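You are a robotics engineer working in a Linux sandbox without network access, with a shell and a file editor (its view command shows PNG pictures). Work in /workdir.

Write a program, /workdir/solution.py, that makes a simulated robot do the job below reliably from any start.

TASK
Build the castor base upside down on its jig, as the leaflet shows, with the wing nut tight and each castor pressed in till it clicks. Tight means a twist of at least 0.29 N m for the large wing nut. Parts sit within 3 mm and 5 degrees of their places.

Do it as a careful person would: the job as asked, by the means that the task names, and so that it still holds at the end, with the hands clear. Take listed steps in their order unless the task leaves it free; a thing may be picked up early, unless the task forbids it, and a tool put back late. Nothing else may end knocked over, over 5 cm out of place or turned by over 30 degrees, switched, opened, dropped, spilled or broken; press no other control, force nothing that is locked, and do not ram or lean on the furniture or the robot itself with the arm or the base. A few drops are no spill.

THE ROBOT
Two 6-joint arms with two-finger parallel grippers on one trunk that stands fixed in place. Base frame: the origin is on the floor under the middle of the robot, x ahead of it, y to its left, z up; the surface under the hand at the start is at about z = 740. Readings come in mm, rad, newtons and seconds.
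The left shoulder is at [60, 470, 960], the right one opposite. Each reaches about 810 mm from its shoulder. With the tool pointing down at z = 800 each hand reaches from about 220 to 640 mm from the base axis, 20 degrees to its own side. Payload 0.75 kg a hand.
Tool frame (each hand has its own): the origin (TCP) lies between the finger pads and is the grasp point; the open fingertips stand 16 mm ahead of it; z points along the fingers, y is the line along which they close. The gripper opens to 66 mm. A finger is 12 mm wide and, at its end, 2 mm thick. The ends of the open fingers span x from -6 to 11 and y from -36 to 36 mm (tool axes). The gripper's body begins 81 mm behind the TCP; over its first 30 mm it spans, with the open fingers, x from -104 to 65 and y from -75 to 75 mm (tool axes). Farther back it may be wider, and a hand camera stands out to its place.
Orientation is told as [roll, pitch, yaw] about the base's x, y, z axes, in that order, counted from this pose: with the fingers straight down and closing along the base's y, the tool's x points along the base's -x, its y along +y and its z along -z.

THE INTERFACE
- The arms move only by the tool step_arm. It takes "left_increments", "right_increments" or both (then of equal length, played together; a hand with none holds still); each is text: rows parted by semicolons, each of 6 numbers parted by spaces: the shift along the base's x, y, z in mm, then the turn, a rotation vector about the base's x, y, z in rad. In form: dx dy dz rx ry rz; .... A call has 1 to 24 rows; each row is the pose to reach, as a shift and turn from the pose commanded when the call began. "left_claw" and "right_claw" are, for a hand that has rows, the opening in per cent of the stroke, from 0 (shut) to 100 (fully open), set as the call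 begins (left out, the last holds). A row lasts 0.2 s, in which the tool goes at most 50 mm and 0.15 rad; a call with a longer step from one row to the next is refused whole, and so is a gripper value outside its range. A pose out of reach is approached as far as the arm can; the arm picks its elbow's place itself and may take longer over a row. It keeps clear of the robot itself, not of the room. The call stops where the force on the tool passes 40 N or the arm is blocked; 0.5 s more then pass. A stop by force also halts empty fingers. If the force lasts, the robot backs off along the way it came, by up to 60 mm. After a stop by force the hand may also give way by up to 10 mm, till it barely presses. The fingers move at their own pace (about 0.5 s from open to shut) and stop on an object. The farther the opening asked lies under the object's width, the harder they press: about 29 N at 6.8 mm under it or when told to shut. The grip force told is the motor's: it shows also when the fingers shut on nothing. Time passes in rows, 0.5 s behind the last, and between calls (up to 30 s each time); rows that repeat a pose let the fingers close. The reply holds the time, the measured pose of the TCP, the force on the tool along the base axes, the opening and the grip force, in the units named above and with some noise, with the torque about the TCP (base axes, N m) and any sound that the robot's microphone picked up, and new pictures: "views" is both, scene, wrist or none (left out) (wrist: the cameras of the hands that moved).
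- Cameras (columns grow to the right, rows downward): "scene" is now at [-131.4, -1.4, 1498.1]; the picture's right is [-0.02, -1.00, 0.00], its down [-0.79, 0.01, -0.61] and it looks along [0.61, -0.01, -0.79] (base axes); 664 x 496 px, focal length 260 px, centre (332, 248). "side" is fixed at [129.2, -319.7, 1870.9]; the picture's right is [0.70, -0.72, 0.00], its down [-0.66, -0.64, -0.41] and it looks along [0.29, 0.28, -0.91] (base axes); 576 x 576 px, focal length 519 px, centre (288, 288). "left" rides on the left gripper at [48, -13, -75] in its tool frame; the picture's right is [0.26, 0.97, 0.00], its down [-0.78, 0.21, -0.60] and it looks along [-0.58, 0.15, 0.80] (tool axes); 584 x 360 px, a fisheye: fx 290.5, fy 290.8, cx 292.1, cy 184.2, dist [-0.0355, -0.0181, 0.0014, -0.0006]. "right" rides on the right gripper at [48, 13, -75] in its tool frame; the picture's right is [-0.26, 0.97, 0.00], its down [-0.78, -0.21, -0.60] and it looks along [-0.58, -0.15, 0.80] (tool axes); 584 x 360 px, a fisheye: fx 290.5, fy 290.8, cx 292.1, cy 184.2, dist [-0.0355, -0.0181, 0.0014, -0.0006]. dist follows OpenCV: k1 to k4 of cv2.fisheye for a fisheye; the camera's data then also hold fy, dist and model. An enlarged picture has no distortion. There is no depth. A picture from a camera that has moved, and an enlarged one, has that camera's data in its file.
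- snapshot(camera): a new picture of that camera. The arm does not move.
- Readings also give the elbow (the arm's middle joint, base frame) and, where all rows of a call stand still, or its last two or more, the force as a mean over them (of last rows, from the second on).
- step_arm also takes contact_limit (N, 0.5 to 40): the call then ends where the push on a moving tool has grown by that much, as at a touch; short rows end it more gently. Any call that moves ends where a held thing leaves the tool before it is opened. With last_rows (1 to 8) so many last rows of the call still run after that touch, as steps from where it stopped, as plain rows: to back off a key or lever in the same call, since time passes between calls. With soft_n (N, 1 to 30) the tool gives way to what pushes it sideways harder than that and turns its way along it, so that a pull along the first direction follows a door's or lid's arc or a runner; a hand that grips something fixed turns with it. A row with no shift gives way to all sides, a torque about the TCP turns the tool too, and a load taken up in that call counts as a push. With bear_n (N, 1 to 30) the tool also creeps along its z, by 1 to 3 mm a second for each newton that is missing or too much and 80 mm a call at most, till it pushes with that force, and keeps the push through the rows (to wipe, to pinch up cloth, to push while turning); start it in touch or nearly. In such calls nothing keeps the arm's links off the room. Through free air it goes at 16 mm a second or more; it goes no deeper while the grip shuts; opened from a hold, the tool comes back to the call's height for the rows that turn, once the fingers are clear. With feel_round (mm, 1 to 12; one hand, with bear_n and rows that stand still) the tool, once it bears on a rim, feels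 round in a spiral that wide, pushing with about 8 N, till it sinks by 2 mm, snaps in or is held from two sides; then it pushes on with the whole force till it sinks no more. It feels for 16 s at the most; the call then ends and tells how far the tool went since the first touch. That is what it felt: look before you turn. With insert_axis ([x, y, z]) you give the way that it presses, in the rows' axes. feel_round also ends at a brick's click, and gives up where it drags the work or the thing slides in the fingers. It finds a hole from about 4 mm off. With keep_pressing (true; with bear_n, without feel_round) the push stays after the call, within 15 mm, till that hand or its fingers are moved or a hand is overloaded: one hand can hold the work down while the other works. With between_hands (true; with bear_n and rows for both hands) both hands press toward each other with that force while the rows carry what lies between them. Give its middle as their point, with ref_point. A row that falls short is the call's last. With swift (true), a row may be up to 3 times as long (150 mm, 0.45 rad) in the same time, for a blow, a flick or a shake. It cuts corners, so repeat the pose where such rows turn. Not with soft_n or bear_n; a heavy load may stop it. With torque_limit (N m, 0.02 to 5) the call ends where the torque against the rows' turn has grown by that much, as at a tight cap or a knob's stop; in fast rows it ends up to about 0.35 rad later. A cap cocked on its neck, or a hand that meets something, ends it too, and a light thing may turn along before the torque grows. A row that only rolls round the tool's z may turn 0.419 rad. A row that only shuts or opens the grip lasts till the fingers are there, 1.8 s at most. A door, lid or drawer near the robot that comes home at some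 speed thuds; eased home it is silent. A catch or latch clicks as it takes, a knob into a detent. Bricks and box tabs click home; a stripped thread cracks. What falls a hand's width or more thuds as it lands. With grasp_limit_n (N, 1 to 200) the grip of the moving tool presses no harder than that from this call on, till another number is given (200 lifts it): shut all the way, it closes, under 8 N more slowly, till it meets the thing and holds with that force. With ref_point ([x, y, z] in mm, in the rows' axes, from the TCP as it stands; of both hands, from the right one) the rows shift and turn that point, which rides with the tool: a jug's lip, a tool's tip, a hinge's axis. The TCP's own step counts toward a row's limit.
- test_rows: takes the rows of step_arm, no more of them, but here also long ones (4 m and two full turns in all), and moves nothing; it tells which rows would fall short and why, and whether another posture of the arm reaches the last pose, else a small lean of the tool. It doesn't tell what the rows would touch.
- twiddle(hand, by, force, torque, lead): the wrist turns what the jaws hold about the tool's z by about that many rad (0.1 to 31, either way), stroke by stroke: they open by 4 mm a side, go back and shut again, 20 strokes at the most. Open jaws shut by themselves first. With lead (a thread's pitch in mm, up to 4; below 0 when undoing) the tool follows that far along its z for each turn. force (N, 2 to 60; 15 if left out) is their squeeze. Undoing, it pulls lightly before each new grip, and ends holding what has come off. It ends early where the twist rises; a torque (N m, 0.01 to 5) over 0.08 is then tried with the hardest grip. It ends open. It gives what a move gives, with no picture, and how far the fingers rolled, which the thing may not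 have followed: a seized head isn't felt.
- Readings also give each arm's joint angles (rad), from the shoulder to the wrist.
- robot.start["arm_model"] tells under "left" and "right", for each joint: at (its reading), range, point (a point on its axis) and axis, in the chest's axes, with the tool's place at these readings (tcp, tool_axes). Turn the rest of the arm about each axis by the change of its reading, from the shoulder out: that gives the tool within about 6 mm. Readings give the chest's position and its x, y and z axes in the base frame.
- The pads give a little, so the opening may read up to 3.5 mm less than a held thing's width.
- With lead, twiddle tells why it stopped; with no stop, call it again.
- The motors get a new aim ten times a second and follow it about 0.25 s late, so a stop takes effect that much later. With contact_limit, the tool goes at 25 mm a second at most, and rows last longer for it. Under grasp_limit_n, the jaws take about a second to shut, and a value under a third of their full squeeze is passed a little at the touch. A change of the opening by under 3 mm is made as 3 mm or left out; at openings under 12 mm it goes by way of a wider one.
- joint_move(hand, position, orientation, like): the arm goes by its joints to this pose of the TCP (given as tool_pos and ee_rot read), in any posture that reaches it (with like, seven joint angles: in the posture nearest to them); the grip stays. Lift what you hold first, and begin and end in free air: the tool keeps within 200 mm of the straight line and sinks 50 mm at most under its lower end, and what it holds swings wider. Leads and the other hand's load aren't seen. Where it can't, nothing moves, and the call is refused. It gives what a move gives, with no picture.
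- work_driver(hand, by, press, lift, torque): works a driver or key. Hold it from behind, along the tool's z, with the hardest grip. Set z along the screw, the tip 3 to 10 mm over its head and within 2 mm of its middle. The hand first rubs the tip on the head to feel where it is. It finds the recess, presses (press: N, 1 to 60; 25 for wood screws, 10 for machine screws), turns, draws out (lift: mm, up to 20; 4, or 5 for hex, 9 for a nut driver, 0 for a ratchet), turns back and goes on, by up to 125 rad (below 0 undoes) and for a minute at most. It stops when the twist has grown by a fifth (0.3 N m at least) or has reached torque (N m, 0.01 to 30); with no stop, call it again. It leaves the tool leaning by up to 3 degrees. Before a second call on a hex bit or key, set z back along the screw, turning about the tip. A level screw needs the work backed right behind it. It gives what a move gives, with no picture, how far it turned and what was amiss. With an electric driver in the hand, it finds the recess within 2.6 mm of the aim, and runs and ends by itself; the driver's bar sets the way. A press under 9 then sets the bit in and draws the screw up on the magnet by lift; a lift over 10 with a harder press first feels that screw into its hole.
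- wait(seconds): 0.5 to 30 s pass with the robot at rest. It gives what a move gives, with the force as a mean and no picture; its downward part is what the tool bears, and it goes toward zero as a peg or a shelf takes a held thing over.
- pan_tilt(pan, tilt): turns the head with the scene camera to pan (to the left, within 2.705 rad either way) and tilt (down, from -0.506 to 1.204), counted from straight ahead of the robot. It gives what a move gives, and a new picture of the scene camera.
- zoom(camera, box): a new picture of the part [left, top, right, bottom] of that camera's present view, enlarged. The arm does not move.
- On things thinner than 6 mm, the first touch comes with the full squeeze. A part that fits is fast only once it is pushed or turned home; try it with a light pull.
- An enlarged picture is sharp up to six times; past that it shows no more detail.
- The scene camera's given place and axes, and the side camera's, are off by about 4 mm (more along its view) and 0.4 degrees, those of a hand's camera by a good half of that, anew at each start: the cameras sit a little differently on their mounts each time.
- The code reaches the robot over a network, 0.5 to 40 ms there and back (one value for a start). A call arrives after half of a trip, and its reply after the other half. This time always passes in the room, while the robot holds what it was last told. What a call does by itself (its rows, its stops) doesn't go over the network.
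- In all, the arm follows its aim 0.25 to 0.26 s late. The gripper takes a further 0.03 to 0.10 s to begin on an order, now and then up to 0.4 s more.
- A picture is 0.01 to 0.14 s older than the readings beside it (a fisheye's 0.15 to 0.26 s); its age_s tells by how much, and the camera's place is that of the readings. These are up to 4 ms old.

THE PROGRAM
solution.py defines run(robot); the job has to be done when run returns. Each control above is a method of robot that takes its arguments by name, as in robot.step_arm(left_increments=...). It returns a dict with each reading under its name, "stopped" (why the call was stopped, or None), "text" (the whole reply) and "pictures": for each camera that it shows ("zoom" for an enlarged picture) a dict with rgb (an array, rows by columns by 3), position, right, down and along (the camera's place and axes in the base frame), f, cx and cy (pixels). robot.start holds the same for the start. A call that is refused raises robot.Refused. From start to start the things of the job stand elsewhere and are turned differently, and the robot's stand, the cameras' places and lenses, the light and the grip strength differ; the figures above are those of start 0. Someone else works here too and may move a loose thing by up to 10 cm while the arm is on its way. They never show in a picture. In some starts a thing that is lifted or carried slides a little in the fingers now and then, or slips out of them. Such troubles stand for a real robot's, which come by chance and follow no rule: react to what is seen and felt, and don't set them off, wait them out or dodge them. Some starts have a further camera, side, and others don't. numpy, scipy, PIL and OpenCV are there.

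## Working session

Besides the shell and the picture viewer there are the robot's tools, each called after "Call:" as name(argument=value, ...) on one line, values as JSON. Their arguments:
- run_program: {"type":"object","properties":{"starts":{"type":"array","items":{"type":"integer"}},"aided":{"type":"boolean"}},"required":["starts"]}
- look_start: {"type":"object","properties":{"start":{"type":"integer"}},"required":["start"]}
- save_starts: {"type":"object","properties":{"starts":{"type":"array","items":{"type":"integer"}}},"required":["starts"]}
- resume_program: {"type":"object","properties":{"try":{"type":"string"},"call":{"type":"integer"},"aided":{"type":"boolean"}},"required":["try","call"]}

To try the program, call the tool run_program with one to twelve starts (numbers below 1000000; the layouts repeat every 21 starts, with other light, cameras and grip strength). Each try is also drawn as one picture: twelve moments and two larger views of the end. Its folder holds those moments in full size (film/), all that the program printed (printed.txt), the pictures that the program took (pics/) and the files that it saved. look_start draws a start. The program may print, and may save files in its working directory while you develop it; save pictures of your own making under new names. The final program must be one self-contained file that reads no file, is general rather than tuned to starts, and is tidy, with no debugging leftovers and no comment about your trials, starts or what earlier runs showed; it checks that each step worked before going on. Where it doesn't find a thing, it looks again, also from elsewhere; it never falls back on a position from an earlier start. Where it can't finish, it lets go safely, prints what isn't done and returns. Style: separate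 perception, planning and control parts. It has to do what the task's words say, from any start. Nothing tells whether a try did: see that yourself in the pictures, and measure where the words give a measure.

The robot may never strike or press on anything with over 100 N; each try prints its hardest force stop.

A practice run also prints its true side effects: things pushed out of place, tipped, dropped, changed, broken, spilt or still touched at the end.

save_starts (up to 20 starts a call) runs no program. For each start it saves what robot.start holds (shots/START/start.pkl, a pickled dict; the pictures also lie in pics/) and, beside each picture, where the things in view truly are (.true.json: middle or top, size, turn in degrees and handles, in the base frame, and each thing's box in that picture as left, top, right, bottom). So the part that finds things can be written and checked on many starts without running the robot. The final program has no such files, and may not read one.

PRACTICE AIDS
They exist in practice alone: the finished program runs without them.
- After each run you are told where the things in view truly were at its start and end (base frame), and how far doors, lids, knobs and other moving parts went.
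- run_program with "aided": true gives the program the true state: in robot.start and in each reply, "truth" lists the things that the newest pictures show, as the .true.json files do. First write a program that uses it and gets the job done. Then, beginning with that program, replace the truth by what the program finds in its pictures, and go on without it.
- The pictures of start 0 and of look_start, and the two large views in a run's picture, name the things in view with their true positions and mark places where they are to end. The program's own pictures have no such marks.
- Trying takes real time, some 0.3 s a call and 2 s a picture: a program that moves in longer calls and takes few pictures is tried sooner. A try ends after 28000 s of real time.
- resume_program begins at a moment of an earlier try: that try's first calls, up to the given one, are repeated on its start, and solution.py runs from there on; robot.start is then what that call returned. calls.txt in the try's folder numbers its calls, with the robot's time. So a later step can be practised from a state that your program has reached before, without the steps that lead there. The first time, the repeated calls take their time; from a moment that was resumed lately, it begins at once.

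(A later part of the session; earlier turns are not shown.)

View /workdir/runs/050_start108/film.png

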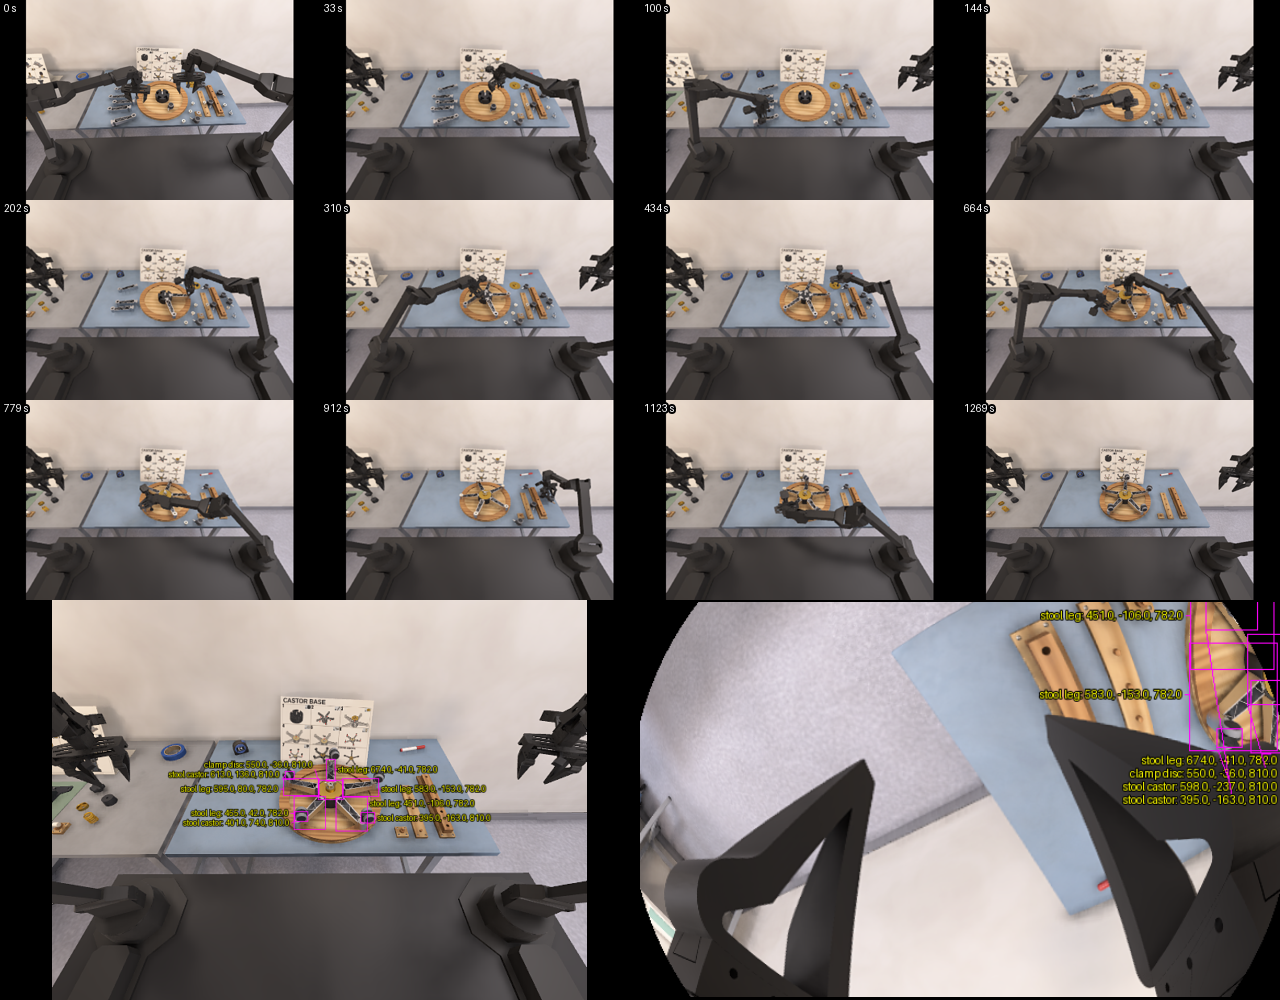

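```bash
cd /workdir && cmp solution.py final_050.py && cat src/*.py | cmp - solution.py && wc solution.py && ls runs | tail -5
```

```text
  3378  20102 166692 solution.py
049_start57
050_start105
050_start106
050_start107
050_start108
```

Call:
run_program(starts=[109,110,111,112])

```text
start 109: the program ran to its end; ended at 1327 s after 1162 calls; force stops 0; side effects: none; picture: runs/051_start109/film.png
truly, at the start (base frame, mm): stool leg middle [343.0, 216.0, 760.0], turned 85.0 degrees; castor bush middle [399.0, -7.0, 764.0], turned -140.0 degrees; stool leg middle [429.0, 286.0, 760.0], turned 85.0 degrees; castor bush middle [443.0, -125.0, 764.0], turned 148.0 degrees; stool leg middle [499.0, 361.0, 760.0], turned 85.0 degrees; castor bush middle [558.0, -166.0, 764.0], turned 10.0 degrees; stool leg middle [729.0, 319.0, 760.0], turned -66.0 degrees; castor bush middle [613.0, -177.0, 764.0], turned 130.0 degrees; stool leg middle [583.0, 407.0, 760.0], turned -80.0 degrees; castor bush middle [571.0, -419.0, 752.0], turned 163.0 degrees; clamp disc middle [682.0, -311.0, 748.0], turned -107.0 degrees; clamp washer middle [380.0, -300.0, 763.0], turned -90.0 degrees; stool castor middle [667.0, -521.0, 761.0], turned -106.0 degrees; stool castor middle [352.0, -436.0, 761.0], turned -93.0 degrees; stool castor middle [683.0, -405.0, 761.0], turned -172.0 degrees; stool castor middle [333.0, -359.0, 761.0], turned 170.0 degrees
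truly, at the end (base frame, mm): stool leg middle [589.0, -151.0, 782.0], turned -71.0 degrees; castor bush middle [398.0, 87.0, 790.0], turned -70.0 degrees; stool leg middle [592.0, 81.0, 782.0], turned 69.0 degrees; castor bush middle [618.0, 149.0, 790.0], turned -176.0 degrees; stool leg middle [673.0, -38.0, 782.0], turned -3.0 degrees; castor bush middle [388.0, -142.0, 790.0], turned 34.0 degrees; stool leg middle [449.0, -103.0, 782.0], turned -147.0 degrees; castor bush middle [745.0, -42.0, 790.0], turned 39.0 degrees; stool leg middle [454.0, 41.0, 782.0], turned 141.0 degrees; castor bush middle [613.0, -219.0, 790.0], turned -71.0 degrees; clamp disc middle [550.0, -33.0, 810.0], turned 60.0 degrees; clamp washer middle [550.0, -34.0, 819.0], turned -159.0 degrees; stool castor middle [390.0, -157.0, 810.0], turned -85.0 degrees; stool castor middle [411.0, 84.0, 810.0], turned -8.0 degrees; stool castor middle [626.0, -225.0, 810.0], turned -24.0 degrees; stool castor middle [753.0, -30.0, 810.0], turned 58.0 degrees
Trying again: the fingers did not close on the bush as planned.
The castor base is built.

start 110: the program ran to its end; ended at 1249 s after 1078 calls; force stops 1, the hardest at 43 N; side effects: none; picture: runs/051_start110/film.png
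truly, at the start (base frame, mm): stool leg middle [348.0, 243.0, 760.0], turned -99.0 degrees; castor bush middle [356.0, -135.0, 752.0], turned -81.0 degrees; stool leg middle [433.0, 397.0, 760.0], turned 85.0 degrees; castor bush middle [315.0, -353.0, 752.0], turned 121.0 degrees; stool leg middle [508.0, 337.0, 760.0], turned 84.0 degrees; castor bush middle [712.0, -389.0, 752.0], turned -27.0 degrees; stool leg middle [709.0, 304.0, 760.0], turned 98.0 degrees; castor bush middle [310.0, -206.0, 752.0], turned -169.0 degrees; stool leg middle [617.0, 354.0, 760.0], turned -86.0 degrees; castor bush middle [472.0, -330.0, 764.0], turned 97.0 degrees; clamp disc middle [764.0, -290.0, 748.0], turned 16.0 degrees; clamp washer middle [380.0, -250.0, 763.0], turned -90.0 degrees; stool castor middle [643.0, -243.0, 761.0], turned 4.0 degrees; stool castor middle [322.0, -445.0, 761.0], turned 145.0 degrees; stool castor middle [629.0, -486.0, 761.0], turned 84.0 degrees; stool castor middle [435.0, -489.0, 761.0], turned -73.0 degrees
truly, at the end (base frame, mm): stool leg middle [673.0, 13.0, 782.0], turned -1.0 degrees; castor bush middle [390.0, -98.0, 790.0], turned -92.0 degrees; stool leg middle [589.0, 131.0, 782.0], turned 71.0 degrees; castor bush middle [388.0, 123.0, 790.0], turned -4.0 degrees; stool leg middle [448.0, 83.0, 782.0], turned 146.0 degrees; castor bush middle [613.0, 199.0, 790.0], turned -75.0 degrees; stool leg middle [450.0, -57.0, 782.0], turned -145.0 degrees; castor bush middle [745.0, 11.0, 790.0], turned -32.0 degrees; stool leg middle [587.0, -103.0, 782.0], turned -73.0 degrees; castor bush middle [608.0, -172.0, 790.0], turned 167.0 degrees; clamp disc middle [550.0, 15.0, 810.0], turned 149.0 degrees; clamp washer middle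 [550.0, 15.0, 819.0], turned -175.0 degrees; stool castor middle [620.0, -178.0, 810.0], turned -28.0 degrees; stool castor middle [735.0, 2.0, 810.0], turned -138.0 degrees; stool castor middle [399.0, -87.0, 810.0], turned 51.0 degrees; stool castor middle [607.0, 212.0, 810.0], turned 116.0 degrees
Trying again: the right arm stopped: stopped in row 13 (right hand): the force on the tool passed its limit at 43 N (the readings are from after the stop); the commanded pose is now the measured one.
The castor base is built.

start 111: the program ran to its end; ended at 1162 s after 1010 calls; force stops 0; side effects: none; picture: runs/051_start111/film.png
truly, at the start (base frame, mm): stool leg middle [329.0, 413.0, 760.0], turned 88.0 degrees; castor bush middle [535.0, -264.0, 752.0], turned 53.0 degrees; stool leg middle [282.0, 212.0, 760.0], turned -91.0 degrees; castor bush middle [478.0, -359.0, 752.0], turned 115.0 degrees; stool leg middle [445.0, 321.0, 760.0], turned 78.0 degrees; castor bush middle [461.0, -242.0, 752.0], turned 27.0 degrees; stool leg middle [541.0, 403.0, 760.0], turned 91.0 degrees; castor bush middle [707.0, -170.0, 752.0], turned 5.0 degrees; stool leg middle [666.0, 295.0, 760.0], turned -140.0 degrees; castor bush middle [559.0, -114.0, 764.0], turned -172.0 degrees; clamp disc middle [665.0, -250.0, 748.0], turned -90.0 degrees; clamp washer middle [330.0, -250.0, 763.0], turned -90.0 degrees; stool castor middle [299.0, -456.0, 761.0], turned -95.0 degrees; stool castor middle [379.0, -219.0, 761.0], turned -6.0 degrees; stool castor middle [484.0, -501.0, 761.0], turned 66.0 degrees; stool castor middle [560.0, -459.0, 761.0], turned 50.0 degrees
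truly, at the end (base frame, mm): stool leg middle [537.0, -102.0, 782.0], turned -73.0 degrees; castor bush middle [568.0, 198.0, 790.0], turned -75.0 degrees; stool leg middle [623.0, 11.0, 782.0], turned -3.0 degrees; castor bush middle [696.0, 8.0, 790.0], turned -159.0 degrees; stool leg middle [543.0, 131.0, 782.0], turned 69.0 degrees; castor bush middle [559.0, -172.0, 790.0], turned 137.0 degrees; stool leg middle [404.0, 91.0, 782.0], turned 141.0 degrees; castor bush middle [338.0, -93.0, 790.0], turned 1.0 degrees; stool leg middle [399.0, -53.0, 782.0], turned -147.0 degrees; castor bush middle [347.0, 136.0, 790.0], turned 21.0 degrees; clamp disc middle [500.0, 16.0, 810.0], turned 61.0 degrees; clamp washer middle [501.0, 16.0, 819.0], turned -133.0 degrees; stool castor middle [352.0, -96.0, 810.0], turned -12.0 degrees; stool castor middle [706.0, 18.0, 810.0], turned 44.0 degrees; stool castor middle [333.0, 138.0, 810.0], turned 173.0 degrees; stool castor middle [571.0, -178.0, 810.0], turned -28.0 degrees
The castor base is built.

start 112: the program ran to its end; ended at 1108 s after 976 calls; force stops 0; side effects: none; picture: runs/051_start112/film.png
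truly, at the start (base frame, mm): stool leg middle [293.0, 348.0, 760.0], turned 82.0 degrees; castor bush middle [585.0, -293.0, 752.0], turned 19.0 degrees; stool leg middle [387.0, 215.0, 760.0], turned 90.0 degrees; castor bush middle [274.0, -472.0, 752.0], turned 134.0 degrees; stool leg middle [460.0, 234.0, 760.0], turned 91.0 degrees; castor bush middle [266.0, -179.0, 752.0], turned 130.0 degrees; stool leg middle [514.0, 273.0, 760.0], turned 90.0 degrees; castor bush middle [510.0, -242.0, 764.0], turned 53.0 degrees; stool leg middle [665.0, 255.0, 760.0], turned 52.0 degrees; castor bush middle [341.0, -577.0, 752.0], turned -103.0 degrees; clamp disc middle [725.0, -479.0, 748.0], turned 72.0 degrees; clamp washer middle [330.0, -350.0, 763.0], turned -90.0 degrees; stool castor middle [590.0, -407.0, 761.0], turned 17.0 degrees; stool castor middle [507.0, -365.0, 761.0], turned -57.0 degrees; stool castor middle [767.0, -427.0, 761.0], turned 153.0 degrees; stool castor middle [715.0, -530.0, 761.0], turned -44.0 degrees
truly, at the end (base frame, mm): stool leg middle [543.0, 31.0, 782.0], turned 69.0 degrees; castor bush middle [348.0, 37.0, 790.0], turned -9.0 degrees; stool leg middle [404.0, -8.0, 782.0], turned 141.0 degrees; castor bush middle [338.0, -191.0, 790.0], turned 116.0 degrees; stool leg middle [539.0, -201.0, 782.0], turned -71.0 degrees; castor bush middle [563.0, -269.0, 790.0], turned -166.0 degrees; stool leg middle [623.0, -89.0, 782.0], turned -3.0 degrees; castor bush middle [696.0, -93.0, 790.0], turned 31.0 degrees; stool leg middle [398.0, -152.0, 782.0], turned -147.0 degrees; castor bush middle [569.0, 98.0, 790.0], turned 125.0 degrees; clamp disc middle [501.0, -84.0, 810.0], turned -175.0 degrees; clamp washer middle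 [501.0, -84.0, 819.0], turned 164.0 degrees; stool castor middle [689.0, -80.0, 810.0], turned 115.0 degrees; stool castor middle [564.0, 85.0, 810.0], turned -109.0 degrees; stool castor middle [551.0, -277.0, 810.0], turned -145.0 degrees; stool castor middle [347.0, 51.0, 810.0], turned 94.0 degrees
The castor base is built.
```

```bash
cd /workdir && ls runs/051_start110 runs/051_start110/film && grep -n -i "passed its limit\|stopped" runs/051_start110/calls.txt | cut -c1-260 | head -20; head -5 runs/051_start110/calls.txt | cut -c1-300
```

```text
runs/051_start110:
calls.txt
film
film.png
pics
printed.txt
solution.py

runs/051_start110/film:
00_0s.png
01_36s.png
02_91s.png
03_130s.png
04_209s.png
05_295s.png
06_457s.png
07_629s.png
08_778s.png
09_908s.png
10_1121s.png
11_1249s.png
1 0.8 s joint_move
2 2.7 s step_arm
3 3.4 s joint_move
4 6.7 s step_arm
5 7.8 s pan_tilt
```

View /workdir/runs/051_start110/film.png

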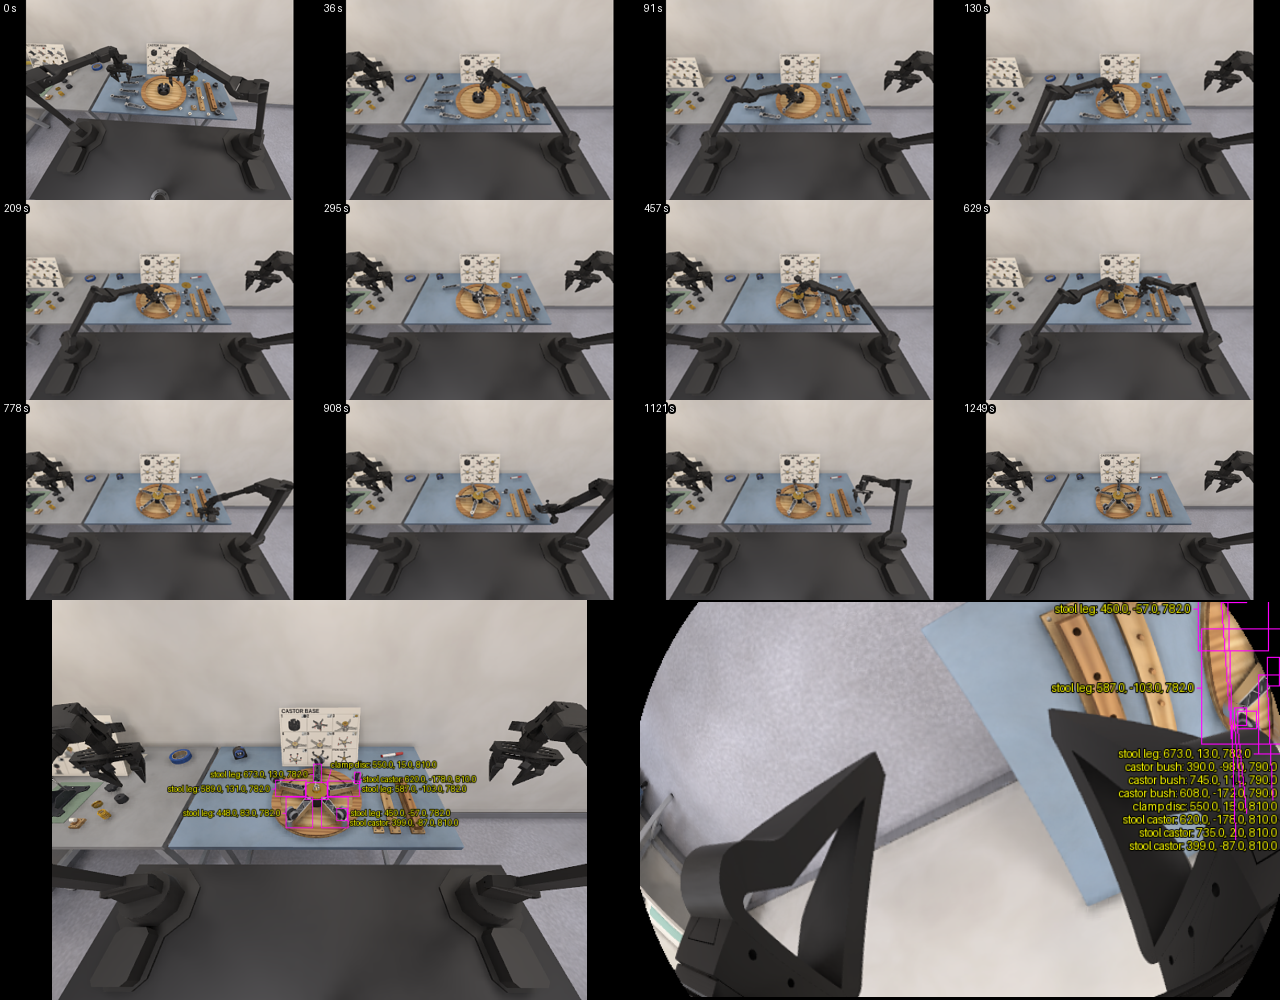

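```bash
cd /workdir && awk '{ $1=""; $2=""; $3=""; print }' runs/051_start110/calls.txt | sort | uniq -c | sort -rn | head -20; ls runs/051_start110/pics | wc -l; ls runs/051_start110/pics | tail -12; wc -l src/*.py
```

```text
    752    step_arm
    240    zoom
     85    joint_move
      1    pan_tilt
490
959_zoom.json
959_zoom.png
970_zoom.json
970_zoom.png
976_zoom.json
976_zoom.png
978_zoom.json
978_zoom.png
985_zoom.json
985_zoom.png
998_zoom.json
998_zoom.png
   125 src/00_head.py
   130 src/10_shape.py
   236 src/11_parts.py
    36 src/12_fittings.py
   217 src/20_fit.py
    49 src/21_relief.py
   151 src/22_search.py
   254 src/23_survey.py
   132 src/24_scene.py
   273 src/25_observer.py
    86 src/26_calib.py
   115 src/30_kin.py
   146 src/31_space.py
   107 src/32_grips.py
   298 src/33_plan.py
   293 src/40_arm.py
   561 src/41_work.py
   169 src/90_job.py
  3378 total
```

```bash
cd /workdir && cat src/41_work.py | head -700
```

```text
def field(point, half):
    """The corners of a cube round a point, for a picture to take in."""
    return point + half * np.array(list(itertools.product((-1, 1), repeat=3)))


class Worker:
    """The skills: moving about, looking, taking, putting down, seating and turning the hub."""

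    def __init__(self, rig, scene):
        self.rig, self.scene = rig, scene
        self.observer, self.planner = Observer(scene), Planner(scene, rig.arms)

    def route(self, arm, pose, opening=None):
        """The joint angles on a free way to a pose, or to one very near it; or None."""
        q, points = arm.chain.nearest(pose), arm.points(arm.opening if opening is None else opening)
        miss = difference(pose, arm.chain.forward(q))
        if norm(miss[:3]) > 8 or norm(miss[3:]) > 10 * DEG:
            return None
        return Space(self.scene).route(arm.chain, arm.q, q, points, arm.mass)

    def travel(self, arm, pose, opening=None, rest=0):
        """Takes a hand through free air to a pose, and keeps it still there for some rows."""
        q = arm.chain.nearest(pose)
        resync = norm(difference(pose, arm.pose)[:3]) > 150 and arm.chain.allows(q, 0.04)
        for _ in range(2):
            route = self.route(arm, pose, opening)
            if route is None:
                raise Trouble(f"the {arm.side} arm has no free way to where it is needed")
            arm.follow(route, opening, 0 if resync else rest)
            if abs(arm.q - q).max() < 0.3 and norm(difference(arm.chain.forward(q), arm.pose)[:3]) < 50:
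                break
        else:
            raise Trouble(f"the {arm.side} arm does not get to where it is needed")
        if resync:
            with contextlib.suppress(Trouble):
                arm.sync(q)
            arm.send([arm.aim] * rest)

    def park(self, but=None):
        for arm in self.rig.arms:
            pose = park_pose(arm.chain)
            if arm is not but and norm(difference(pose, arm.pose)[:3]) > 50:
                self.travel(arm, pose)

    def look_from(self, arm, tool, opening=None):
        """Brings a hand to where its camera has a good view of what it would grip at a tool pose."""
        pose = Space(self.scene).above(look_pose(tool), arm.points(opening or arm.opening), 6)
        self.travel(arm, pose, opening, rest=2)

    def picture_of(self, arm, body):
        return arm.picture(apply(body.pose, body.shape.corners(22)))

    def calibrate(self):
        """Looks at the hub from some sides with each hand, to learn how the arms truly stand."""
        hub, calibration = self.scene.hub, Calibration(self.rig.arms, self.scene.hub)
        for arm in self.rig.arms:
            found, mounted = 0, False
            for view in ((0, 55, 240), (40, 45, 230), (0, 58, 240, 69), (-40, 45, 230), (0, 58, 240, -69),
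                         (20, 38, 270), (-20, 38, 270), (0, 45, 300)):
                pose = view_pose(arm, self.scene.centre + 50 * EZ, *view)
                if (found < 5 or not mounted) and arm.chain.allows(arm.chain.solve(pose), 0.05):
                    self.travel(arm, pose, arm.STROKE, rest=2)
                    picture = arm.picture()
                    if mount := find_mount(picture, arm.mount, arm.fingers()):
                        calibration.add(arm, mount, False)
                        mounted = True
                    if find_camera(picture, hub, 0.05 if found else 0.2):
                        calibration.add(arm, picture.camera, True)
                        calibration.solve()
                        found += 1
            self.park()
            if found < 3 or not mounted:
                raise Trouble(f"the {arm.side} hand's camera does not find the hub and its own fingers")

    def survey(self):
        """Looks over the work top with the head, and from close by at fitted parts that it misses."""
        self.park()
        view, gone = self.rig.head_view(), []
        for shape, slot in self.observer.overview(view):
            seat = (self.scene.hub.pose @ seat_pose(shape, slot))[:3, 3]
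            shown = True
            for arm in self.approaches(seat):
                if shown := self.observer.confirm(arm.picture(field(seat, 70)), shape, slot):
                    break
            if not shown:
                gone.append(self.scene.fitted.pop((shape, slot)))
        if gone:
            self.observer.overview(view)

    def approaches(self, point):
        """Brings the nearer hand to wide views of a point, from one side after another; yields the arm at each."""
        arm = min(self.rig.arms, key=lambda arm: norm(point - arm.chain.shoulder))
        space, rises = Space(self.scene), [70, 58, 82, 46]
        for side in (0, 35, -35):
            for view in itertools.product(rises, (260, 320)):
                pose = view_pose(arm, point, side, *view)
                if arm.chain.allows(arm.chain.solve(pose), 0.05) and space.clearance(pose, arm.points()) > space.GAP:
                    self.park(but=arm)
                    self.travel(arm, pose, arm.STROKE, rest=2)
                    yield arm
                    rises.sort()        # from lower down, glare falls elsewhere
                    break

    def inspect(self, point, shape):
        """Looks for loose parts of a kind round a point, with the camera of the nearer hand."""
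        if arm := next(self.approaches(point), None):
            self.observer.close_view(arm.picture(), shape)

    def examine(self, body):
        """Looks closely at a part that lies in a seat where no hand can take it. If it sits, it counts as fitted."""
        seen = False
        for arm in self.approaches(body.centre):
            view = self.picture_of(arm, body)
            if self.observer.refine(view, body):
                seen = True
                if self.sits_already(view, body):
                    return
        if not seen:
            self.scene.forget(body)
            raise Mislaid(body)

    def sits_already(self, view, body):
        """Counts a loose part as fitted if a picture shows it so; but not a castor, which has to click."""
        due = body.shape is self.scene.next_shape() and body.shape is not CASTOR
        slot = self.observer.seated_slot(view, body) if due else None
        if slot is not None:
            self.scene.adopt(body, slot)
        return slot is not None

    def sight(self, move):
        """Looks closely at a move's part; gives the number of the grip to take it with, and the picture."""
        arm, body, grips = move.arm, move.body, GRIPS[move.body.shape]
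        grip = self.planner.grip_for(move, 0.15)
        self.park(but=arm)
        for _ in range(3):
            self.look_from(arm, body.pose @ grips.poses[grip], grips.openings[grip])
            view = self.picture_of(arm, body)
            if not self.observer.refine(view, body):
                self.scene.forget(body)
                self.inspect(body.centre, body.shape)
                raise Mislaid(body)
            grip = self.planner.grip_for(move, 1.0)
            if grip is None:
                raise Replan
            if abs(arm.chain.solve(look_pose(body.pose @ grips.poses[grip])) - arm.q).max() < 0.6:
                break
        return grip, view

    def reach(self, arm, tool, opening):
        """Brings the open fingers down round what they are to grip."""
        over = Space(self.scene).above(tool, hand_points(arm.chain, opening))
        self.travel(arm, over, opening)
        arm.settle(over, 1.5, 5.0, 1.5 * DEG, tries=2)
        arm.line(tool, pace=10)
        if difference(tool, arm.pose)[2] < -7:
            raise Trouble("the fingers met something on their way down")
        arm.settle(tool, 0.9, 1.1, 1.5 * DEG, tries=3)

    def grasp(self, arm, body, grip):
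        grips = GRIPS[body.shape]
        tool, opening = body.pose @ grips.poses[grip], grips.openings[grip]
        if apply(tool, hand_points(arm.chain, opening))[:, 2].min() < TABLE + 1:
            tool = raised(tool, -1.2)       # a flat part is taken with the fingertips on the work top
        self.reach(arm, tool, opening)
        arm.grip(0)
        if not -4 < arm.opening - grips.widths[grip] < 3:
            raise Trouble(f"the fingers did not close on the {body.shape.name} as planned")
        held = inverse(arm.pose) @ body.pose
        held = shift(0, -(held @ grips.poses[grip])[1, 3], 0) @ held
        self.scene.loose.remove(body)
        arm.load = Load(body.shape, arm.pose, held, grips.widths[grip], opening, grips.swivels[grip])

    def lift(self, arm):
        start = arm.pose
        for _ in range(2):
            if difference(arm.pose, start)[2] < 14:
                arm.trace([raised(arm.pose, height) for height in (4, 9, 18, 32)])
        self.check_grip(arm)

    def check_grip(self, arm):
        if arm.opening < arm.load.width - 8:
            raise Trouble(f"the {arm.load.shape.name} has slipped out of the fingers")

    def look_at_load(self, arm, around=np.zeros((0, 3))):
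        """Fits the held part anew; gives the picture, which takes in some more points, and the part's body."""
        self.check_grip(arm)
        load = arm.load
        cloud = apply(load.held, load.shape.cloud)
        view = arm.picture(np.r_[around, apply(arm.pose, cloud[np.linalg.norm(cloud, axis=1) < 65]),
                                 field(apply(arm.pose, PAD), 22)])
        body = self.observer.find_load(view, arm.pose, load)
        return view, body or Body(arm.pose @ load.held, shape=load.shape)

    def release(self, arm, expected):
        """Lets go and looks where the part has come to rest; gives the picture and the part's body."""
        tool, body = arm.pose, Body(expected, shape=arm.load.shape)
        self.scene.loose.append(body)
        arm.unload()
        self.look_from(arm, tool)
        view = self.picture_of(arm, body)
        if not self.observer.find_released(view, body):
            self.scene.loose.remove(body)
            raise Mislaid(body)
        return view, body

    def put_down(self, arm, staging=None):
        """Puts the held part on a free place of the work top."""
        load = arm.load
        staging = staging or self.planner.staging(Body(load.tool @ load.held, shape=load.shape))
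        for _ in range(3):
            places, held = staging.best(Space(self.scene), arm, load), load.held
            places = (place for place in places if self.route(arm, raised(place, 25) @ inverse(held)) is not None)
            place = next(places, None)
            if place is None:
                break
            self.travel(arm, raised(place, 25) @ inverse(held), rest=2)
            self.look_at_load(arm)
            if norm(difference(load.held, held)[3:]) < 8 * DEG:
                self.set_down(arm, place)
                return
        self.put_back(arm)
        raise Trouble(f"no place was found for the {load.shape.name}")

    def set_down(self, arm, place):
        tool = place @ inverse(arm.load.held)
        arm.line(raised(tool, 6), pace=10)
        arm.settle(raised(tool, 5), 3.0, 1.5, 1.0 * DEG, tries=2)
        arm.line(raised(tool, -2.5), pace=3, free=False)
        self.release(arm, place)

    def seat(self, arm):
        """Puts the held part into an empty seat, or down again if it is not held so that it can go in."""
        load = arm.load
        for _ in range(3):
            choice, held = self.planner.seat_for(arm, load), load.held
            if choice is None:
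                self.put_down(arm)
                raise Replan
            insertion = Insertion(self, arm, *choice)
            insertion.sight()
            if norm(difference(load.held, held)[3:]) < 4 * DEG:
                break
        insertion.enter()
        self.finish(insertion)

    def finish(self, insertion):
        """Takes a part the rest of the way into its seat, lets go and checks that it sits."""
        arm = insertion.arm
        if insertion.shape is not CASTOR:
            arm.line(insertion.tool(insertion.fitting.end), pace=6, free=False)
        elif insertion.press():
            self.leave_clicked(arm, Body(insertion.seat, shape=CASTOR), insertion.slot)
            return
        view, body = self.release(arm, insertion.seat)
        slot = self.observer.seated_slot(view, body)
        if slot is None:
            raise Replan
        self.scene.adopt(body, slot)

    def leave_clicked(self, arm, castor, slot):
        """Lets go of a castor that has clicked. It counts as fitted at once, so that it is not pulled at again."""
        tool = arm.pose
        self.scene.adopt(castor, slot)
        arm.unload()
        self.look_from(arm, tool)
        if not self.observer.confirm(self.picture_of(arm, castor), CASTOR, slot):
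            raise Trouble("a castor is not to be seen in its seat")

    def carry_out(self, move):
        """Takes a loose part to its seat or to a staging place.

        One that sits already is left there; a castor that stands in its bush is pressed home.
        """
        arm, body = move.arm, move.body
        grip, view = self.sight(move)
        if self.sits_already(view, body):
            return
        self.planner.tried.append(body.pose @ GRIPS[body.shape].poses[grip])
        self.grasp(arm, body, grip)
        if move.staging:
            self.lift(arm)
            self.put_down(arm, move.staging)
            return
        slot = self.scene.slot_near(body)
        if body.shape is CASTOR and slot is not None and lean(body.pose) < 8 * DEG:
            insertion = Insertion(self, arm, slot, self.scene.seat_like(body, slot))
            insertion.look()
            self.finish(insertion)
        else:
            self.lift(arm)
            self.seat(arm)
        self.planner.tried.pop()

    def turn_hub(self, angle):
        """Turns the hub by as much of an angle as one push on a leg can."""
        push = self.planner.push(angle)
        if push is None:
            raise Trouble("no leg is within reach to turn the hub by")
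        arm, scene = push.arm, self.scene
        riders = {body: inverse(scene.hub.pose) @ body.pose for body in scene.riders()}
        self.park(but=arm)
        self.travel(arm, Space(scene).above(push.start, hand_points(arm.chain, 0)), 0)
        arm.line(push.start, pace=12)
        arm.settle(push.start, 2.0, 2.0, 2 * DEG, tries=1)
        arm.line(push.path[0], pace=6)
        try:
            arm.trace(push.path[1:], rest=1, free=False)
            for _ in range(3):
                if push.lack(scene.centre) * np.sign(angle) > 1.5 * DEG:
                    arm.catch_up(push.path[-1])
        finally:
            scene.turn_hub(push.angle - push.lack(scene.centre))
            for body, pose in riders.items():
                body.pose = scene.hub.pose @ pose
        arm.line(arm.pose @ inverse(push.path[0]) @ blend(push.path[0], push.start, 0.6), pace=6)
        self.travel(arm, Space(scene).above(look_pose(arm.pose), arm.points(50), 6))
        arm.grip(50)
        self.look_at_leg(arm, push.slot)

    def look_at_leg(self, arm, slot):
        leg = Body(self.scene.hub.pose @ seat_pose(LEG, slot), shape=LEG)
        pose = self.observer.find_leg(self.picture_of(arm, leg), leg.pose, slot)
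        if pose is None:
            raise Trouble("a fitted leg is not where it should be")
        return pose

    def tighten(self):
        """Holds a leg with one hand and runs the nut down with the other till it is tight."""
        fork = self.planner.fork()
        brace = fork and self.planner.brace(fork)
        if not brace:
            raise Trouble("the nut and a leg are not both within reach")
        helper, slot, grip = brace
        self.park(but=helper)
        self.look_from(helper, self.scene.hub.pose @ seat_pose(LEG, slot) @ grip, 60)
        self.reach(helper, self.look_at_leg(helper, slot) @ grip, 60)
        helper.grip(0)
        if abs(helper.opening - 33) > 5:
            raise Trouble("the fingers did not close on a leg's end")
        helper.line(raised(helper.pose, -2), free=False)
        self.travel(fork.arm, fork.pose(STUD_TOP + 32), Arm.STROKE, rest=2)
        Spanner(self, fork).run()
        self.park(but=helper)
        helper.grip(60)

    def recover(self):
        """Frees the hands after a step that went wrong, and puts down what they still carry."""
        for arm in sorted(self.rig.arms, key=lambda arm: norm(arm.pose[:2, 3] - self.scene.centre[:2])):
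            if arm.load and arm.opening < arm.load.width - 8:
                arm.load = None
            if not arm.load and 5 < arm.opening < 55:
                arm.relax()
                arm.grip(arm.opening + 10)
            if way_up := Space(self.scene).climb(arm.chain, arm.q, arm.points(), arm.mass)[1:]:
                arm.follow(way_up, free=False)
            if not arm.synced:
                arm.sync()
        for arm in self.rig.arms:
            if arm.load:
                self.put_down(arm)

    def put_back(self, arm):
        """Lowers what a hand holds till it bears on something: where it was taken, if there is a way there."""
        with contextlib.suppress(Trouble):
            self.travel(arm, Space(self.scene).above(arm.load.tool, arm.points()))
        load, start = arm.load, arm.pose
        height = apply(start @ load.held, load.shape.cloud)[:, 2].min() - TABLE
        with contextlib.suppress(Trouble):
            for drop in np.arange(4, height + 10, 4):
                arm.line(raised(start, -drop), pace=4, free=False)
                if difference(arm.pose, start)[2] > 5 - drop:
                    break
        self.planner.hints.append(apply(arm.pose @ load.held, load.shape.middle))
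        arm.unload()


class Insertion:
    """Bringing a held part into a seat, by what the hand's camera sees of both."""

    OFFSETS = np.array([(0, 0, 0), (0, 0, 0), (1, 0, 0), (-0.5, 0.9, 0), (-0.5, -0.9, 0)])     # of the tries

    def __init__(self, worker, arm, slot, seat):
        self.worker, self.arm, self.slot, self.shape = worker, arm, slot, arm.load.shape
        self.fitting = FITTINGS[self.shape]
        self.support = worker.scene.hub.pose @ support_pose(self.shape, slot)
        self.local = inverse(self.support) @ seat
        self.offset = np.zeros(3)       # how far off the middle it is being offered

    @property
    def seat(self):
        return self.support @ self.local

    @property
    def tip(self):
        """The part's leading end, in the tool's frame."""
        return apply(self.arm.load.held, self.fitting.tip)

    @property
    def miss(self):
        """Where the leading end is, from where it is when the part sits."""
        return apply(self.arm.pose, self.tip) - apply(self.seat, self.fitting.tip) - self.offset

    @property
    def entered(self):
        entry, bite = self.fitting.entry, self.fitting.bite
        return self.miss[2] < entry - bite and norm(self.miss[:2]) < max(2 * bite, 3)

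    def tool(self, height):
        return shift(self.offset + height * EZ) @ self.seat @ inverse(self.arm.load.held)

    @property
    def mouth(self):
        return apply(self.seat, self.fitting.tip) + self.fitting.entry * EZ

    def look(self, doubt=3.0):
        """Fits the part and its seat anew; tells whether both were seen."""
        on_leg = self.fitting.support is LEG
        around = field(self.mouth, 32) if on_leg else field(self.worker.scene.centre + 55 * EZ, 45)
        view, body = self.worker.look_at_load(self.arm, np.r_[around, field(self.mouth, 20)])
        support = self.worker.observer.find_support(view, self.shape, self.slot, self.support, [body], doubt)
        if support is not None:
            self.support = support
        return support is not None and body.support > 0

    def sight(self):
        """Finds the seat from over it, or from behind or beside that if it does not show well there."""
        arm, space, over = self.arm, Space(self.worker.scene), self.tool(self.fitting.entry + 14)
        back = unit((over @ arm.mount)[:3, 2] * [-1, -1, 0])
        steps = [back * distance for distance in (35, 70, 105)]
        steps += [np.cross(EZ, back) * side + EZ * rise for rise in (0, 20) for side in (50, -50)]
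        poses = [over] + [space.above(shift(step) @ over, arm.points(), 5) for step in steps]
        poses = [pose for pose in poses if arm.chain.allows(arm.chain.solve(pose), -0.02)]
        for pose in sorted(poses, key=self.outlook, reverse=True)[:3]:
            self.worker.travel(arm, pose, rest=2)
            if self.look():
                return
        raise Trouble(f"the {self.shape.name} and its seat are not both to be seen")

    def outlook(self, tool):
        """How well the camera sees the seat from a tool pose. A leg must not hide the hub's slots."""
        arm, rims = self.arm, apply(self.worker.scene.hub.pose, SLOT_RIMS)
        merit = min(arm.margin(tool, self.mouth), 35)
        if self.shape is LEG:
            covers = [(LEG, tool @ arm.load.held), *((finger.shape, tool @ finger.pose) for finger in arm.fingers())]
            merit += min((~hidden((tool @ arm.mount)[:3, 3], rims, covers)).sum(), 80)
        return merit

    def align(self):
        """Brings the leading end just over the mouth."""
        height, play = self.fitting.entry + 3.5, self.fitting.play
        if norm(self.miss[:2]) > 25:
            self.worker.travel(self.arm, self.tool(height + 10))
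        self.arm.line(self.tool(height + 1), pace=8)
        for _ in range(3):
            self.arm.settle(self.tool(height), 0.75 * play, 1.8, 0.7 * DEG, tries=4, point=self.tip)
            self.arm.send([self.arm.aim])
            self.look(doubt=1.0)
            if norm(self.miss[:2]) < play and norm(difference(self.tool(height), self.arm.pose)[3:]) < 1.3 * DEG:
                return

    def enter(self):
        """Gets the leading end into the mouth. Where it lands on the rim it is slid in, or offered anew."""
        entry, play, drift = self.fitting.entry, self.fitting.play, np.zeros(3)
        depth = entry - self.fitting.bite - (6 if self.fitting.firm else 3.5)
        for offset in self.OFFSETS:
            self.offset = self.support[:3, :3] @ self.fitting.lead + offset * play - drift
            self.align()
            self.arm.line(self.tool(depth), pace=4, rest=1, free=False)
            self.offset = np.zeros(3)
            seen = self.look()
            drift = np.clip(drift + self.miss * [0.5, 0.5, 0], -2.5 * play, 2.5 * play)
            for _ in range(2 if self.fitting.firm else 0):
                if seen and not self.entered and norm(self.miss[:2]) < 5:
                    self.slide(depth)
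                    seen = self.look()
            if self.entered:
                return
            self.arm.line(raised(self.arm.pose, entry + 6 - self.miss[2]), pace=6)
            if not seen or self.shape is LEG:       # which may have turned the hub
                self.sight()
        raise Trouble(f"the {self.shape.name} does not go into its seat")

    def slide(self, depth):
        """Sweeps the leading end over the mouth; the farther sideways, since the arm is softest that way."""
        miss, tool = self.miss * [1, 1, 0], self.tool(depth)
        sideways = unit(np.cross(EZ, self.mouth - self.arm.chain.shoulder))
        sweep = -unit(miss + 2 * sideways * (miss @ sideways)) * (norm(miss) + 3.5)
        self.arm.trace([shift(sweep * share) @ tool for share in (0.4, 0.7, 1, 1, 0.3, -0.4, 0)], rest=1, free=False)

    def press(self):
        """Presses the part down, harder and harder; tells whether it clicked."""
        rig = self.worker.rig
        snaps = rig.snaps
        with contextlib.suppress(Stopped):
            self.arm.line(self.tool(2), pace=4, free=False)
            for force in (10, 16, 21, 25):
                if rig.snaps == snaps:
                    self.arm.press(self.tool(0.5), self.tip, force)
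        return rig.snaps > snaps


class Spanner:
    """Running the wing nut down by half turns, with the fingers astride it."""

    TIGHT_LAG = 5.5 * DEG       # of the roll joint: some 0.7 N m, well over what is asked
    ASTRIDE, END = 26.0, 2.95

    def __init__(self, worker, fork):
        self.worker, self.scene, self.fork, self.arm = worker, worker.scene, fork, fork.arm
        self.posture = fork.arm.q

    def run(self):
        height = self.measure()
        for count in range(24):
            self.lower(self.fork.pose(max(HUB_TOP + DISC_TOP + WASHER_TOP + height + 4, 87)), first=not count)
            firm = self.stroke(slowly=height < 0.9)
            height = self.measure()
            if firm and height < 0.5:
                self.scene.tight = True
                return
        raise Trouble("the wing nut does not come down")

    def measure(self):
        """The nut's height over the washer."""
        height = self.worker.observer.find_nut(self.arm.picture(field(self.scene.centre + 78 * EZ, 45)))
        if height is None:
            raise Trouble("the wing nut is not to be seen on the stud")
        return height

    def lower(self, pose, first):
        """Keeps the hand at a pose. Once it has rolled, its joints have shaken free of their friction."""
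        miss = apply(pose, PAD) - apply(self.arm.pose, PAD)
        if first or norm(miss) > 12:
            self.arm.line(pose, pace=8)
            self.arm.settle(pose, 1.0, 1.5, 1.0 * DEG, point=PAD)
        elif norm(miss) > 1.5:
            self.arm.catch_up(pose)

    def stroke(self, slowly):
        """Turns the nut by up to half a turn; tells whether it came up tight."""
        arm, firm, self.posture = self.arm, False, self.arm.q
        self.roll(self.fork.roll_for(self.scene.hub.pose @ self.scene.fitted[NUT, 0]))
        for count in range(60):
            lag = np.subtract(*arm.rolled)
            step = (0.25 if lag < 2 * DEG else 0.12) if slowly else math.inf
            self.roll(min(arm.rolled[0] + step, self.END), *(() if count else (self.ASTRIDE, 3)))
            firm = np.subtract(*arm.rolled) > self.TIGHT_LAG
            if firm or arm.rolled[0] > self.END - 0.01:
                break
        self.roll(arm.rolled[1] - 0.2, arm.STROKE)
        self.roll(0, arm.STROKE, 1)
        return firm

    def roll(self, angle, opening=None, pause=0):
        """Rolls the hand. The robot stops where a wing slips off a finger, which does no harm."""
        try:
            self.arm.roll(angle, opening, pause)
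        except Stopped:
            self.arm.sync(np.r_[self.posture[:5], self.arm.q[5]])
```

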